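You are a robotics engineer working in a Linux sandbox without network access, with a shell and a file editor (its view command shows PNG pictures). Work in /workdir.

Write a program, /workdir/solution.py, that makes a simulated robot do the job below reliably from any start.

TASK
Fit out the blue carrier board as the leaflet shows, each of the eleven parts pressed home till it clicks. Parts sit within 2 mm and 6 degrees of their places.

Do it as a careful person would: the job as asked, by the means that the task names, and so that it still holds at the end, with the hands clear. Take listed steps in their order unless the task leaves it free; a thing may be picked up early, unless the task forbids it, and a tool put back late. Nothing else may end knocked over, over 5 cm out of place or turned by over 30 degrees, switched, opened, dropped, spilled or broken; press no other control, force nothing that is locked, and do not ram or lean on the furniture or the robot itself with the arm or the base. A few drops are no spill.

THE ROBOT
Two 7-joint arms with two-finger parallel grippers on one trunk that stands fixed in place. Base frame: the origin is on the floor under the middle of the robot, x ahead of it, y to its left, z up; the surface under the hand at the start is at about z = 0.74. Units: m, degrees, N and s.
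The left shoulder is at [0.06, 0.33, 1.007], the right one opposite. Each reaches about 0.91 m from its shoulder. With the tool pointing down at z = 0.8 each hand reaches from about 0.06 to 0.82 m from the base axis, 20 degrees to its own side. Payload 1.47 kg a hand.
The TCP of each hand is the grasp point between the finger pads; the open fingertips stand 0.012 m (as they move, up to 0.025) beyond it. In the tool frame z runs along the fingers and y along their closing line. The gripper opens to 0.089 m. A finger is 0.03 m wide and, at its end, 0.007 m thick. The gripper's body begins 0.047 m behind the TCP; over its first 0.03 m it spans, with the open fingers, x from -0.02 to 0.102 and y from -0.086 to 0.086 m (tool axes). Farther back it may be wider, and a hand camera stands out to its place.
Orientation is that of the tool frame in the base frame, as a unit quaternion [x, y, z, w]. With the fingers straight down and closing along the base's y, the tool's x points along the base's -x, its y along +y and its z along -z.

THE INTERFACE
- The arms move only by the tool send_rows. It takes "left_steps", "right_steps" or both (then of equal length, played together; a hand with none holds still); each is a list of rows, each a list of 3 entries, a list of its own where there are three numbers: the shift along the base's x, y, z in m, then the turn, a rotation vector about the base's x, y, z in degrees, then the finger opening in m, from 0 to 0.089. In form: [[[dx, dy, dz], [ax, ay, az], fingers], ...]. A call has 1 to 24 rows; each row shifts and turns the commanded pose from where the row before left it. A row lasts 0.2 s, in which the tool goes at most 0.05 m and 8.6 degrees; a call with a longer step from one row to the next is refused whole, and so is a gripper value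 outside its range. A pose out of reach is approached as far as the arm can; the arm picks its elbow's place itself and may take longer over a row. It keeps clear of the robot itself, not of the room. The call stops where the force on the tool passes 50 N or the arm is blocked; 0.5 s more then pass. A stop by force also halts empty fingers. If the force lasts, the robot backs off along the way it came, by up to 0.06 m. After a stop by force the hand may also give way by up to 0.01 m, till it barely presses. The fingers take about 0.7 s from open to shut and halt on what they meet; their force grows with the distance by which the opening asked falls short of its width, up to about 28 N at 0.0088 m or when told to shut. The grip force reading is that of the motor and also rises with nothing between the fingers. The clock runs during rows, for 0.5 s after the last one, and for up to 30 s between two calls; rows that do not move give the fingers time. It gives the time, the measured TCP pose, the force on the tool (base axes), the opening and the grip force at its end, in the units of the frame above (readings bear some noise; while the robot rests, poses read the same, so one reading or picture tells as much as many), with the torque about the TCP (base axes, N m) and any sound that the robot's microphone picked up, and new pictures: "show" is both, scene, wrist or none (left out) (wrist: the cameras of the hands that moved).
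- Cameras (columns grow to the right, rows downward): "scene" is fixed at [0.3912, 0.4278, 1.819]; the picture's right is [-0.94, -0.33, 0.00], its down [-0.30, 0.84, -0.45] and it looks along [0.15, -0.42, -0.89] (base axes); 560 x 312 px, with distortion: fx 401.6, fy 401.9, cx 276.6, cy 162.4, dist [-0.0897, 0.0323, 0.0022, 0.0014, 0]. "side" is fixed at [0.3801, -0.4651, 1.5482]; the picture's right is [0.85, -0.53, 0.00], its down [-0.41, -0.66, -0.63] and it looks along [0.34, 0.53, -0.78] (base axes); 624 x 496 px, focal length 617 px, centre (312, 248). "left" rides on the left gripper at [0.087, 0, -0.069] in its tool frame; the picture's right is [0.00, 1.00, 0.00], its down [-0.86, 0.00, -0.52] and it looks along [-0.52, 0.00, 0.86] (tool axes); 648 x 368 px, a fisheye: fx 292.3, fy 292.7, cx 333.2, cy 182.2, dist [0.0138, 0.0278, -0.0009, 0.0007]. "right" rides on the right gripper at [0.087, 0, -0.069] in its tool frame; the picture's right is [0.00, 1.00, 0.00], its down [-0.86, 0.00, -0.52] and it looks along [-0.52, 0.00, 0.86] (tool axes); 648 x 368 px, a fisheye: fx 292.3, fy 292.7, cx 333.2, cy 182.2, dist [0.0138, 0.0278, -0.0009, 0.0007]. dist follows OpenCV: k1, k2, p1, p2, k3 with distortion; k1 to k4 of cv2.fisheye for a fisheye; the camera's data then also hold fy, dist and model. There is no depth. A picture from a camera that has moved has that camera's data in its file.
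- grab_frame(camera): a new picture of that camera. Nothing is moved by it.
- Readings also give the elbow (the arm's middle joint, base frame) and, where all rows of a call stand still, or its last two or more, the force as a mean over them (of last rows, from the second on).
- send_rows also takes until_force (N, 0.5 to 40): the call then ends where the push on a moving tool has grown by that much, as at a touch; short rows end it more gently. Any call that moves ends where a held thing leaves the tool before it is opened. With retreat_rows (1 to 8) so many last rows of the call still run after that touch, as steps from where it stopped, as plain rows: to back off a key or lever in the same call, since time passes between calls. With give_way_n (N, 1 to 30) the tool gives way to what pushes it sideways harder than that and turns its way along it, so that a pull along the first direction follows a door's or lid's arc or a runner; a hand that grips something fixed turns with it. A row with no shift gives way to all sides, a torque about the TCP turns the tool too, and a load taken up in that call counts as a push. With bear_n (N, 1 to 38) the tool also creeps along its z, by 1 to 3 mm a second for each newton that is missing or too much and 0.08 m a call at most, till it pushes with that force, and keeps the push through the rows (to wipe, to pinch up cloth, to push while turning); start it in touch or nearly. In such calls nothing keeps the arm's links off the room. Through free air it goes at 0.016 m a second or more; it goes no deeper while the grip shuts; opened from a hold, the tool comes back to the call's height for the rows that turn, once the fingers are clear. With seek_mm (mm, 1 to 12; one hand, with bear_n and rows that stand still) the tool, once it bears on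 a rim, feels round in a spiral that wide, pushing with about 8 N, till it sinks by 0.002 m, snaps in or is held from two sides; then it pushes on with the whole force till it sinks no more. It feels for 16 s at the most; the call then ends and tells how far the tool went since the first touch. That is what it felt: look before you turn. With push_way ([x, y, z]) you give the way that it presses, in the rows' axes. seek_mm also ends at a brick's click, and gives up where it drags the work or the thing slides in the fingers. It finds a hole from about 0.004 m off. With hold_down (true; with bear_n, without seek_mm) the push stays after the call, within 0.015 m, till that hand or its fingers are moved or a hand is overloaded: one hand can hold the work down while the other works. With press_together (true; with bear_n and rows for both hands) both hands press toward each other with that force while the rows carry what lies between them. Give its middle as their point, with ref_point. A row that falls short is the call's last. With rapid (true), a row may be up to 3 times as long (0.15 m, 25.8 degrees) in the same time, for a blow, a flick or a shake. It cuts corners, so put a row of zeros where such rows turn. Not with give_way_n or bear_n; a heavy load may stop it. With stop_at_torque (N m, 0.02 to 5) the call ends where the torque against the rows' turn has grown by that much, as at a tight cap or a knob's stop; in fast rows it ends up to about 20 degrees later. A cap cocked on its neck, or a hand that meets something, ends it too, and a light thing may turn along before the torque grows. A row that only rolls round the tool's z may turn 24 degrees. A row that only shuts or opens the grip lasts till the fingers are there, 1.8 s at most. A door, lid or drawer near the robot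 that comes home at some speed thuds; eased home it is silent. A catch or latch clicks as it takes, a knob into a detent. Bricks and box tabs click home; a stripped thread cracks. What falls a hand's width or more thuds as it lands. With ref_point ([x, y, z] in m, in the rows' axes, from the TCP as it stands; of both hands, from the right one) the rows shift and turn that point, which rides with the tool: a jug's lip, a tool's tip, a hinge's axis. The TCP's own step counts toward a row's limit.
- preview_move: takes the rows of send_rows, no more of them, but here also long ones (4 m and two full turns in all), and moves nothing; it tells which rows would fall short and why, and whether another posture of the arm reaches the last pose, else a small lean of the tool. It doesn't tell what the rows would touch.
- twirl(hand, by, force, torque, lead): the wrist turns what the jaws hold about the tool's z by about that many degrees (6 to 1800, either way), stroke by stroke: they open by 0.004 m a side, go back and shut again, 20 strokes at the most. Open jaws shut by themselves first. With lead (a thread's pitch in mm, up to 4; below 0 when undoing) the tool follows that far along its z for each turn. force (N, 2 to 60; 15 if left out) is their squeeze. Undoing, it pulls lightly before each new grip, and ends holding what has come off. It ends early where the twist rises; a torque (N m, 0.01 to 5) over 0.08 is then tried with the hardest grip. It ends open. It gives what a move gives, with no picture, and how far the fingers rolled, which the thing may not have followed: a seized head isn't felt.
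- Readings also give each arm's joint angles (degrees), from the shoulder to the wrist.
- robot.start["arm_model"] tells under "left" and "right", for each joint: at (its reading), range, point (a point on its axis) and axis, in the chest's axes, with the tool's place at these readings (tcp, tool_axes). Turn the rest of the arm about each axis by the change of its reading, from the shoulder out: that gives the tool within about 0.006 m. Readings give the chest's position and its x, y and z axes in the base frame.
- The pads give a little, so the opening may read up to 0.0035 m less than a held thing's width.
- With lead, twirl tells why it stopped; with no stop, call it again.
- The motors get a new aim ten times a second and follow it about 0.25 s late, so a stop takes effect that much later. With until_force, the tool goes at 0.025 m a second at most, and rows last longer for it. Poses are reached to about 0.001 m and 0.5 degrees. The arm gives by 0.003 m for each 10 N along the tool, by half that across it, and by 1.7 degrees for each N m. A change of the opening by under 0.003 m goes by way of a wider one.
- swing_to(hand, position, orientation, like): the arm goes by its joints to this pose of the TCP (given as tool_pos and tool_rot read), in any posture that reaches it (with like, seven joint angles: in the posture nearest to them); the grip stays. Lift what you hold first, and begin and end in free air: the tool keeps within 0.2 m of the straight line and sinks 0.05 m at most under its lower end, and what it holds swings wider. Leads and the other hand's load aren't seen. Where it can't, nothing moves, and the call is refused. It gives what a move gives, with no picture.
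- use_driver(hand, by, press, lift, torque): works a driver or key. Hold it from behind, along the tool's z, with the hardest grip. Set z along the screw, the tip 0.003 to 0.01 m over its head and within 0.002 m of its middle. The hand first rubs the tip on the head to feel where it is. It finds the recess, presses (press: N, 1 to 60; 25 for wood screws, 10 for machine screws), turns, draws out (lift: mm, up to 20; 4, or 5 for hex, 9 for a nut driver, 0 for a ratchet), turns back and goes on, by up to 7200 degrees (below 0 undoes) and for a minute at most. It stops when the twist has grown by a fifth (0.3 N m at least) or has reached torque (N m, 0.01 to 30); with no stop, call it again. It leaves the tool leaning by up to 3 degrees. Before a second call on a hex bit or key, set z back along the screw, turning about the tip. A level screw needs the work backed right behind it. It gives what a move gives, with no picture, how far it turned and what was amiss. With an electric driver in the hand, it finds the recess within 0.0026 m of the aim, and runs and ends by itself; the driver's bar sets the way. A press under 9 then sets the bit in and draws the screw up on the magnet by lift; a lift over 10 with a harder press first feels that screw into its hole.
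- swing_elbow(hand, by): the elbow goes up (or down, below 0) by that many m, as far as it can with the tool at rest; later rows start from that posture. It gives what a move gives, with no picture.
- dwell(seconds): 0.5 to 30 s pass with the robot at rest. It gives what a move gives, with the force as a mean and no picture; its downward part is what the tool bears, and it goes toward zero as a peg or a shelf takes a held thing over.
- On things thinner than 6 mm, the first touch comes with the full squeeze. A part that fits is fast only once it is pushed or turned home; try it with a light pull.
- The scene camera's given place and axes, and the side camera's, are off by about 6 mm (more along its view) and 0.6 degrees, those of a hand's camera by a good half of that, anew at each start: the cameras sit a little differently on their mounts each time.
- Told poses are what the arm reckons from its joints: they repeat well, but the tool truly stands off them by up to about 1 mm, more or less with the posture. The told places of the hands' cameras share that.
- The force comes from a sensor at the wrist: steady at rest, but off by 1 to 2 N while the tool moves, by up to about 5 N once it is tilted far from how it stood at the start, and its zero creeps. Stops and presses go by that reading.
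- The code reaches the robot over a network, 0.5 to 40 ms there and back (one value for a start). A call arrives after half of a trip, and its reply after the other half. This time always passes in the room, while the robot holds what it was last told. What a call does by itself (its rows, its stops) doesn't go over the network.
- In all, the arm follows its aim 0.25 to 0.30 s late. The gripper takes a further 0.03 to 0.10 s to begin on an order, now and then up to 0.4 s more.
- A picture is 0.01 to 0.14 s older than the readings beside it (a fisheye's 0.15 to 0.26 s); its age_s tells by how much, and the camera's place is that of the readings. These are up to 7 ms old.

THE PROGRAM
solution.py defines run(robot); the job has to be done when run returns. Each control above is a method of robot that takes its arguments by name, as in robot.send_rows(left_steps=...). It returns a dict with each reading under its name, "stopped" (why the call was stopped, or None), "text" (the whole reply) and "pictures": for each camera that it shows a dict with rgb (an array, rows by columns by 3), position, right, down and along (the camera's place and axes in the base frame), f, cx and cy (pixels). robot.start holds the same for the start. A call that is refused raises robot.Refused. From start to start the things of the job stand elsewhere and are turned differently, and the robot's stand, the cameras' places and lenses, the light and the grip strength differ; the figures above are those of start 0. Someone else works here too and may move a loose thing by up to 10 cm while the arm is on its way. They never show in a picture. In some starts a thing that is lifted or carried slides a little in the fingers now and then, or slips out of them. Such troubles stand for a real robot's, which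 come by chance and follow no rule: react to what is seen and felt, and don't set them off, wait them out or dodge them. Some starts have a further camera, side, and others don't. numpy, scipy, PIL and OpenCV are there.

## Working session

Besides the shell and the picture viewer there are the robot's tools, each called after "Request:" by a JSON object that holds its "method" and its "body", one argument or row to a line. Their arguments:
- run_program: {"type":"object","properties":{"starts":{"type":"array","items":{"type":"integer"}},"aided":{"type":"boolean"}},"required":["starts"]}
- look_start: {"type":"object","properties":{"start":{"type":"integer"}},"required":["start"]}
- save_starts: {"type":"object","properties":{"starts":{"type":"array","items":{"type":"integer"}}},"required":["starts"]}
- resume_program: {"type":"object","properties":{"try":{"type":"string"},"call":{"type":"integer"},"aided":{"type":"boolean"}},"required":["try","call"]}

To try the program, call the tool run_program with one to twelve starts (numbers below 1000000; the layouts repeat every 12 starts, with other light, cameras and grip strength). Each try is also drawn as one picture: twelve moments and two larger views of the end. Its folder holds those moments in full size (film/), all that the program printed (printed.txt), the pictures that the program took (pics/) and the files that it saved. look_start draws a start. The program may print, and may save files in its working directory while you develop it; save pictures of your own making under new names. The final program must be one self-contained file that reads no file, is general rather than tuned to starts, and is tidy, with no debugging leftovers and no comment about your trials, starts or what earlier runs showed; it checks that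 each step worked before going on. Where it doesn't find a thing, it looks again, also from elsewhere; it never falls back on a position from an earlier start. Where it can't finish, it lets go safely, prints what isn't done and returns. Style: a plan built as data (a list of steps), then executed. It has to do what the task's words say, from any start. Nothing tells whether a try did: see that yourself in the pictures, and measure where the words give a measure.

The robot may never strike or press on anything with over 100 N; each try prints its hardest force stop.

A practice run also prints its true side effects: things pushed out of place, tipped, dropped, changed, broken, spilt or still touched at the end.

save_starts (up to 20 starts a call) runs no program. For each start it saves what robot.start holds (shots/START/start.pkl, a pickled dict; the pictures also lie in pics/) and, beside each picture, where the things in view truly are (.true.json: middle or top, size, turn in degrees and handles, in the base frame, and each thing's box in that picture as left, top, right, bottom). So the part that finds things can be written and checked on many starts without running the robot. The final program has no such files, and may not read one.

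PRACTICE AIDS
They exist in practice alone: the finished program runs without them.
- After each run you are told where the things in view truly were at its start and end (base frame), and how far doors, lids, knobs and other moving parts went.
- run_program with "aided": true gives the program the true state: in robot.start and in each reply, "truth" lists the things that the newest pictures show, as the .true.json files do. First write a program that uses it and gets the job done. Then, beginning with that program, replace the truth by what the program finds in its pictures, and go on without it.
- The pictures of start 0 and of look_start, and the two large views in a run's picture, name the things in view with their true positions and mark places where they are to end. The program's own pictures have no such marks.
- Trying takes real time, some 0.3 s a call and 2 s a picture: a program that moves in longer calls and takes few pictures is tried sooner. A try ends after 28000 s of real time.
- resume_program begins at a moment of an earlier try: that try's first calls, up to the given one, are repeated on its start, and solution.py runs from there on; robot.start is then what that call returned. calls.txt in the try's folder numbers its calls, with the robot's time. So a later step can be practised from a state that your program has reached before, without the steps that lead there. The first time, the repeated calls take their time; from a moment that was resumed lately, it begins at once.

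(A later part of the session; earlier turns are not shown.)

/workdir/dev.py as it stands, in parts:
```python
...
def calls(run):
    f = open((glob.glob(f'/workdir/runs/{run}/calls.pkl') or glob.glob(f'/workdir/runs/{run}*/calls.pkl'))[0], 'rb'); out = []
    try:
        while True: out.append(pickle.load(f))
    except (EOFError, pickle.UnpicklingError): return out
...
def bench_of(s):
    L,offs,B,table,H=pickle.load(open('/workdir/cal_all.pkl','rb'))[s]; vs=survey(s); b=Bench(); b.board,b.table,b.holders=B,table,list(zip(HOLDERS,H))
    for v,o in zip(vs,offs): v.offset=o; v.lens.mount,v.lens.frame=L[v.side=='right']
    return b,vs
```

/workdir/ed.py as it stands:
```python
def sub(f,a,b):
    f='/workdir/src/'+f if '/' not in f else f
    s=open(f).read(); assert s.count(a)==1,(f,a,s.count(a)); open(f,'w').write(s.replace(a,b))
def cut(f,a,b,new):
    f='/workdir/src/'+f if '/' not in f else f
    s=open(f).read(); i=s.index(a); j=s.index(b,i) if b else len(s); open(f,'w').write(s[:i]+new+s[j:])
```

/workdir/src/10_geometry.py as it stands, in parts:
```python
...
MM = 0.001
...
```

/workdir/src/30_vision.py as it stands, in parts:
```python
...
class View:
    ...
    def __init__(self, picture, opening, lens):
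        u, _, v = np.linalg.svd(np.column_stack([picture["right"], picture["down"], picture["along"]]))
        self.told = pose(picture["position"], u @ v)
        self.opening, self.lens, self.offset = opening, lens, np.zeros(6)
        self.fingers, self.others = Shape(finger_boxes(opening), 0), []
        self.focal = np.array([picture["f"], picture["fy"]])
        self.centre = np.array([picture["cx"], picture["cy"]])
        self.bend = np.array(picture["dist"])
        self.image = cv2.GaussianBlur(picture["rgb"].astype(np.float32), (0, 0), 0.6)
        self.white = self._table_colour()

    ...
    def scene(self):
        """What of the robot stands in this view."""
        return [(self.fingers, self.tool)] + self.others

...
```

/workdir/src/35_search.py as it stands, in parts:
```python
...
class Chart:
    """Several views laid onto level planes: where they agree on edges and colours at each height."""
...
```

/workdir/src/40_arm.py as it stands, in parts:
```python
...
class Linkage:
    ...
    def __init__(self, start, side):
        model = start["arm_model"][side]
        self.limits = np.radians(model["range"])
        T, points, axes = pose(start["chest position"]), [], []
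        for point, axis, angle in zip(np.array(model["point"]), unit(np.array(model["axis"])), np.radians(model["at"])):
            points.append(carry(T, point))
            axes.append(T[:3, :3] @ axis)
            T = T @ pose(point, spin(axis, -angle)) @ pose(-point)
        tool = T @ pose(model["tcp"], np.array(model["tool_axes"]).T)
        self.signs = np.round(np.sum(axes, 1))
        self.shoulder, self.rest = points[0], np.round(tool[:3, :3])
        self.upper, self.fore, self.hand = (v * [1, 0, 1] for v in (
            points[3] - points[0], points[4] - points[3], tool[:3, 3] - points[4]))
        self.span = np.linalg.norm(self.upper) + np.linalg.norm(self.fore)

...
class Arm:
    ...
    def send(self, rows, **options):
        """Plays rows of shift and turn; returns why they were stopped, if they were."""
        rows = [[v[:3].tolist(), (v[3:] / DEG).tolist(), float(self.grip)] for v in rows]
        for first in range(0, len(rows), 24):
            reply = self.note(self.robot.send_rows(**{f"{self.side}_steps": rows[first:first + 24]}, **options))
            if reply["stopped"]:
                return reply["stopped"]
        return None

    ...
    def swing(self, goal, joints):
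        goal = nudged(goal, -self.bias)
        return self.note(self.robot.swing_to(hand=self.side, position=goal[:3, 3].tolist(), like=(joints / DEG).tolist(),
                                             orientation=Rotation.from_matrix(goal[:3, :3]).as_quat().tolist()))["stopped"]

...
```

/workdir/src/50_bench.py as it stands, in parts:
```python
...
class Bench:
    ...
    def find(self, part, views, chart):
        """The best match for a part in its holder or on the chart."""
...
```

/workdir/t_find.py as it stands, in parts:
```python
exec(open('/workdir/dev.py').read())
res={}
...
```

View /workdir/v/a.png

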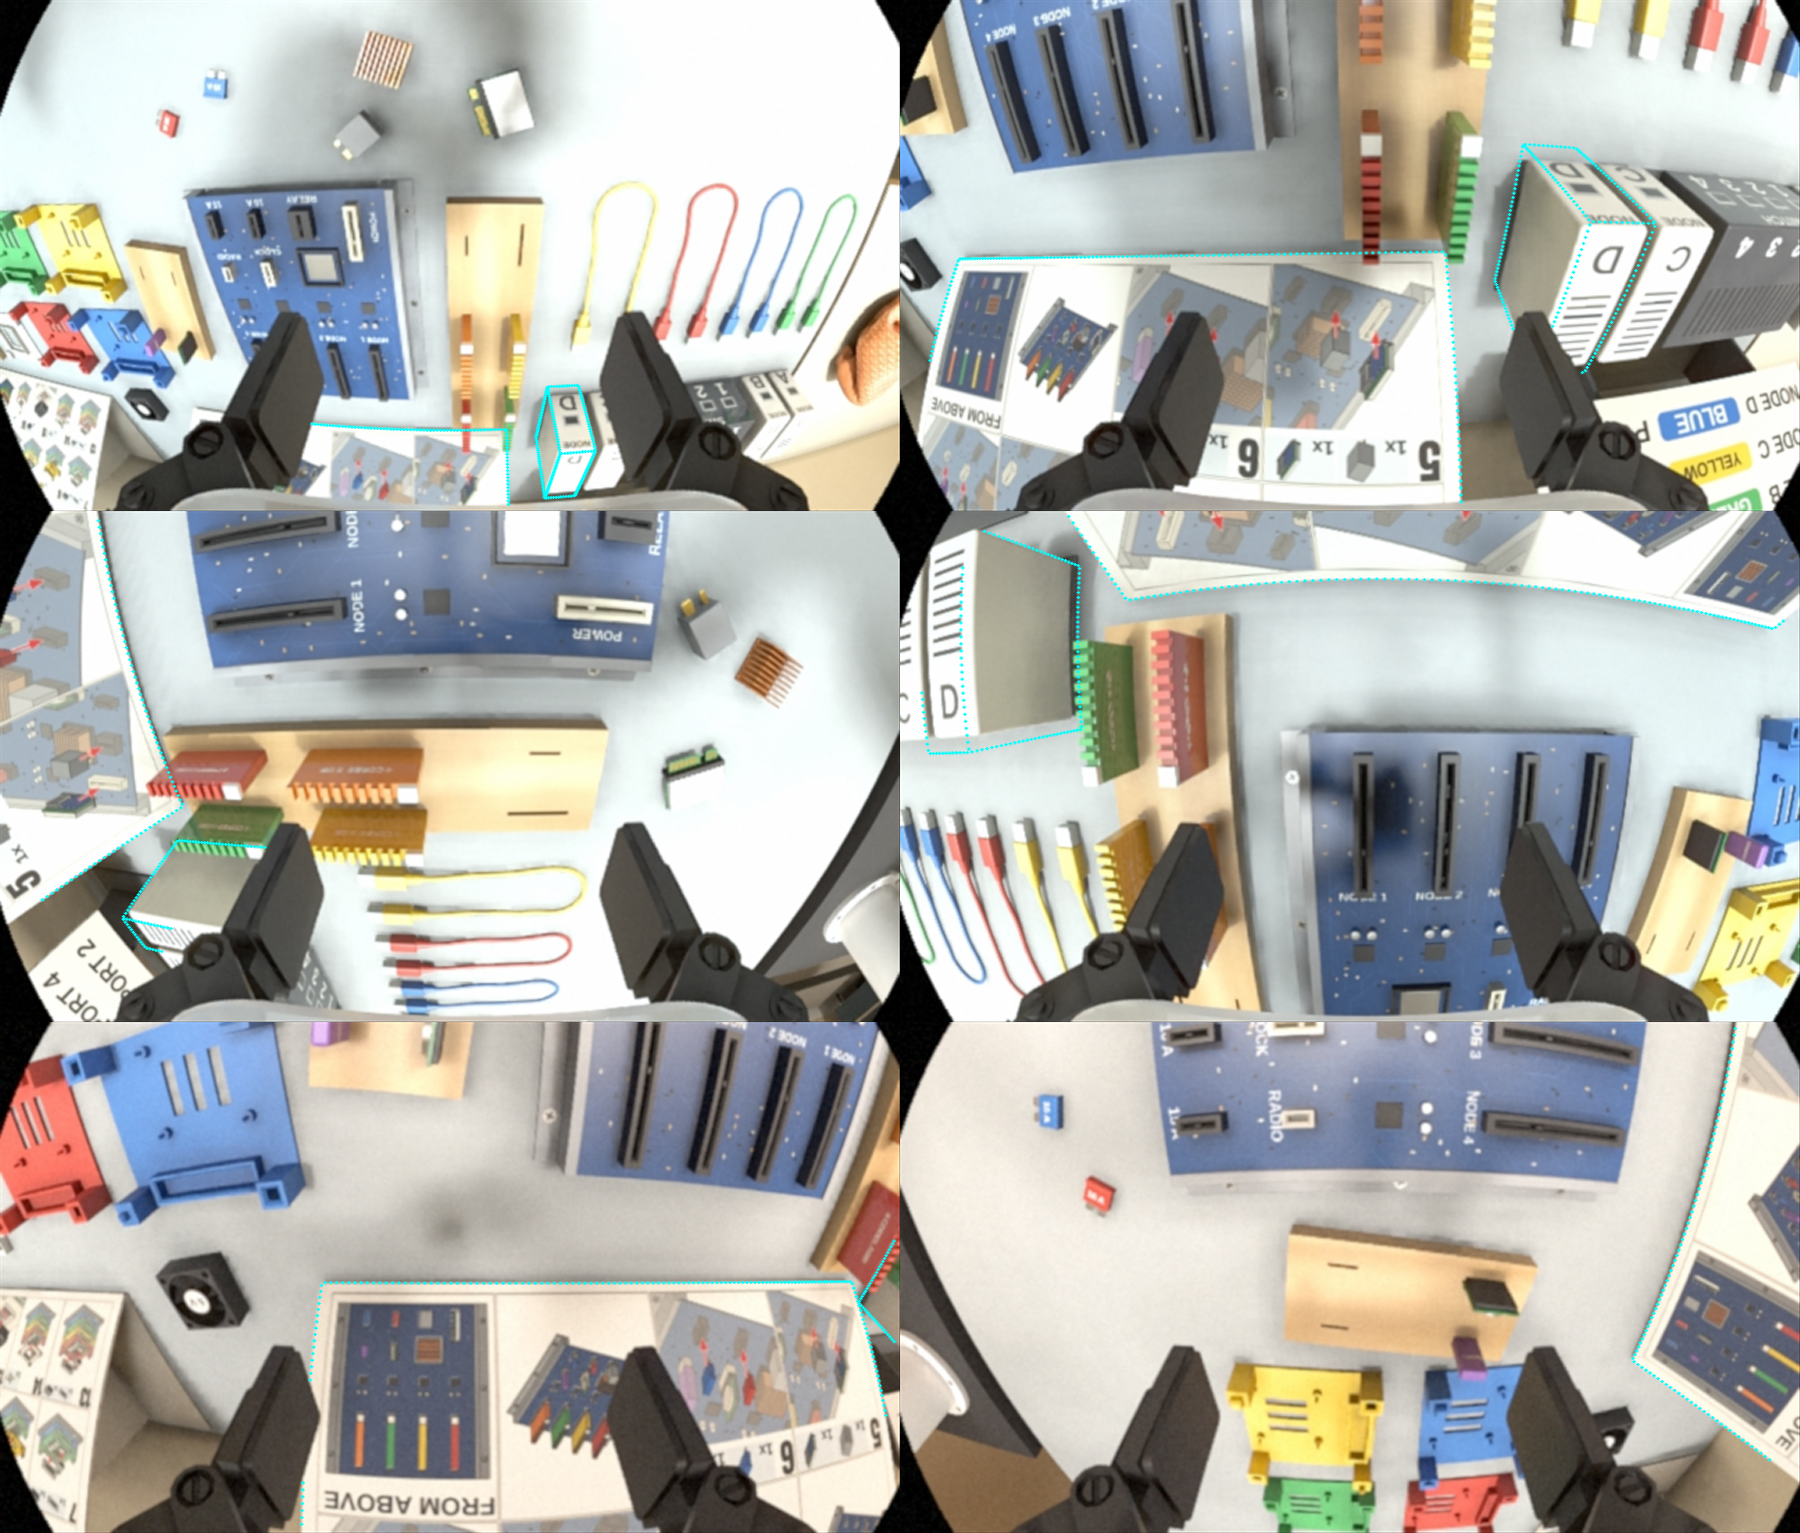

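```bash
cd /workdir
cat runs/008_start8/calls.txt | head -60; cat > /tmp/a.py <<'E'
exec(open('/workdir/dev.py').read())
for i,c in enumerate(calls('008_start8')):
    if c[0]=='swing_to': print(i,c[1]['hand'],np.round(c[1]['position'],3),np.round(c[1]['like']),c[2]['t'] if isinstance(c[2],dict) else c[2])
C=calls('012_start8')
for c in C[-12:]:
    if isinstance(c[2],dict) and c[0]=='send_rows': print(repr(c[2]['stopped']),list(c[2].keys())[-6:])
print(C[-3][2]['text'])
print(C[0][2]['arm_model']['left']['range'])
E
python3 /tmp/a.py
```

```text
1 2.4 s swing_to
2 6.4 s swing_to
3 7.3 s send_rows
4 9.1 s send_rows
5 9.8 s send_rows
6 11.2 s send_rows
7 12.2 s dwell
8 12.2 s grab_frame
9 13.6 s send_rows
10 15.3 s send_rows
11 16.3 s dwell
12 16.3 s grab_frame
13 18.9 s send_rows
14 19.8 s send_rows
15 20.6 s send_rows
16 21.6 s dwell
17 21.6 s grab_frame
18 22.4 s send_rows
19 24.0 s send_rows
20 24.7 s send_rows
21 25.6 s send_rows
22 26.3 s send_rows
23 27.1 s send_rows
24 27.8 s send_rows
25 28.6 s send_rows
26 29.3 s send_rows
27 30.0 s send_rows
28 30.8 s send_rows
29 31.5 s send_rows
30 32.3 s send_rows
31 33.0 s send_rows
32 33.8 s send_rows
33 34.5 s send_rows
34 35.2 s send_rows
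35 36.0 s send_rows
36 36.7 s send_rows
37 37.5 s send_rows
38 38.2 s send_rows
39 39.0 s send_rows
40 39.7 s send_rows
41 40.4 s send_rows
42 41.2 s send_rows
43 41.9 s send_rows
44 42.7 s send_rows
45 43.4 s send_rows
46 44.1 s send_rows
47 44.9 s send_rows
48 45.7 s send_rows
49 46.8 s dwell
50 46.8 s grab_frame
51 47.9 s send_rows
52 49.0 s send_rows
53 50.0 s dwell
54 50.0 s grab_frame
55 53.0 s swing_to
56 58.4 s swing_to
57 59.4 s send_rows
58 61.4 s send_rows
59 62.6 s send_rows
60 63.7 s send_rows
1 right [ 0.33  -0.36   0.979] [ -0. -41.  -5. 150.  -3.  72. -93.] 2.4
2 left [0.621 0.103 0.877] [25. 31. -3. 90.  2. 59. 21.] 6.4
55 left [0.4  0.25 0.98] [ 18. -24.  -4. 138.  -2.  66.  15.] 53.0
56 right [ 0.405 -0.15   0.825] [ 58.  -2. -30. 145.  -1.  37. 150.] 58.4
63 right [ 0.4   -0.025  0.869] [ 20.  24.  -9. 142. 102.  91.  15.] 68.8
67 left [ 0.4   -0.     0.991] [-46.  -3.  89. 113.   3.  67.  42.] 73.2
None ['right_joint angles', 'right_elbow', "left joints allow a turn about the tool's z of", 'chest position', 'chest axes', 'pictures']
None ['right_joint angles', 'right_elbow', "left joints allow a turn about the tool's z of", 'chest position', 'chest axes', 'pictures']
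None ['right_joint angles', 'right_elbow', "left joints allow a turn about the tool's z of", 'chest position', 'chest axes', 'pictures']
None ['right_joint angles', 'right_elbow', "left joints allow a turn about the tool's z of", 'chest position', 'chest axes', 'pictures']
None ['right_joint angles', 'right_elbow', "left joints allow a turn about the tool's z of", 'chest position', 'chest axes', 'pictures']
None ['right_joint angles', 'right_elbow', "left joints allow a turn about the tool's z of", 'chest position', 'chest axes', 'pictures']
t: 148.2
left_tool_pos: [0.4984, -0.0614, 0.8126]
left_tool_rot: [1.0, 0.001, 0.002, 0.007]
left_wrist_force: [0.1, 0.2, -0.3]
left_mean force: [-0.09, 0.06, -0.01]
left_torque: [-0.03, 0.02, 0.0]
left_grip_width: 0.0199
left_grasp_force: 0.1
left_joint angles: [-96.0, -47.1, 126.3, 96.5, 44.0, 59.1, 15.3]
left_elbow: [0.1271, 0.1001, 1.1841]
right_tool_pos: [0.3305, -0.2997, 0.9486]
right_tool_rot: [0.708, 0.706, -0.002, -0.002]
right_wrist_force: [0.2, -0.2, 0.1]
right_mean force: [0.36, -0.14, 0.15]
right_torque: [0.03, 0.05, 0.01]
right_grip_width: 0.0305
right_grasp_force: 0.0
right_joint angles: [7.0, -39.7, -0.6, 153.9, -0.4, 66.0, -83.0]
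right_elbow: [-0.0852, -0.349, 1.266]
left joints allow a turn about the tool's z of: [210.0, -170.0]
chest position: [0.0, 0.0, 1.007]
chest axes: [[1.0, 0.0, 0.0], [0.0, 1.0, 0.0], [0.0, 0.0, 1.0]]
[[-175.0, 175.0], [-116.0, 118.0], [-175.0, 175.0], [-3.0, 181.0], [-175.0, 175.0], [-95.0, 178.0], [-175.0, 175.0]]
```

```bash
cd /workdir; cat > /tmp/a.py <<'E'
exec(open('/workdir/dev.py').read())
import re
S={}
for r in ('008','009','010','011','012'):
  for c in calls(r+'_start8'):
    if isinstance(c[2],dict):
        if c[2].get('stopped'): S.setdefault(re.sub(r'[\d.]+','N',str(c[2]['stopped'])),c[2]['text'][:0])
        for k in c[2]:
            if not k.startswith(('left_','right_','chest')): S.setdefault('key '+k,repr(c[2][k])[:80])
    else: S[c[2][:200]]=0
for k,v in S.items(): print(k,':',v)
E
python3 /tmp/a.py; cat > /tmp/a.py <<'E'
exec(open('/workdir/dev.py').read())
for s in (2,):
    b,vs=bench_of(s); ch=Chart(vs,b.scene(),(0.57,b.board[1,3]),np.array([0.32,0.34]),1.25*MM)
    for p in b.parts.values():
        m=b.find(p,vs,ch); p.pose=m.pose; print(p.name,round(m.merit,2),len(b.log))
E
python3 /tmp/a.py
```

```text
key stopped : None
key text : 't: 0.0\nleft_tool_pos: [0.4655, 0.2622, 1.0242]\nleft_tool_rot: [-0.001, 1.0, 0
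key t : 0.0
key truth : [{'name': 'red node module', 'centre': [0.717, 0.103, 0.77], 'size': [0.008, 0.0
key pictures : {'scene': {'position': array([0.3363, 0.2914, 1.7107]), 'right': array([-0.9225,
key arm_model : {'left': {'at': [84.43, -32.41, -60.53, 119.59, -28.39, 79.2, -145.94], 'range':
key left joints allow a turn about the tool's z of : [220.0, -180.0]
key taken : ''
key left hand out of reach, approached as far as the arm can : 'row 6 (row 6: the arm is stretched; short by 0.029 m and 0.0 degrees)'
key right joints allow a turn about the tool's z of : [30.0, -330.0]
stopped in row N (right hand): the force on the tool changed by as much as was asked; the commanded pose now lies on the row's line, as far along as the tool got : 
key stopped in row 6 (right hand) : "the force on the tool changed by as much as was asked; the commanded pose now l
stopped in row N (left hand): the force on the tool changed by as much as was asked; the commanded pose now lies on the row's line, as far along as the tool got : 
key stopped in row 2 (left hand) : "the force on the tool changed by as much as was asked; the commanded pose now l
key stopped in row 4 (left hand) : "the force on the tool changed by as much as was asked; the commanded pose now l
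key stopped in row 3 (left hand) : "the force on the tool changed by as much as was asked; the commanded pose now l
key heard : 'snap'
red module 0.53 23
yellow module 0.32 21
green module 0.0 32
orange module 0.51 17
cooler 0.45 9
radio 0.36 16
clock 0.28 14
relay 0.34 12
power module 0.32 9
blue fuse 0.45 11
red fuse 0.52 10
```

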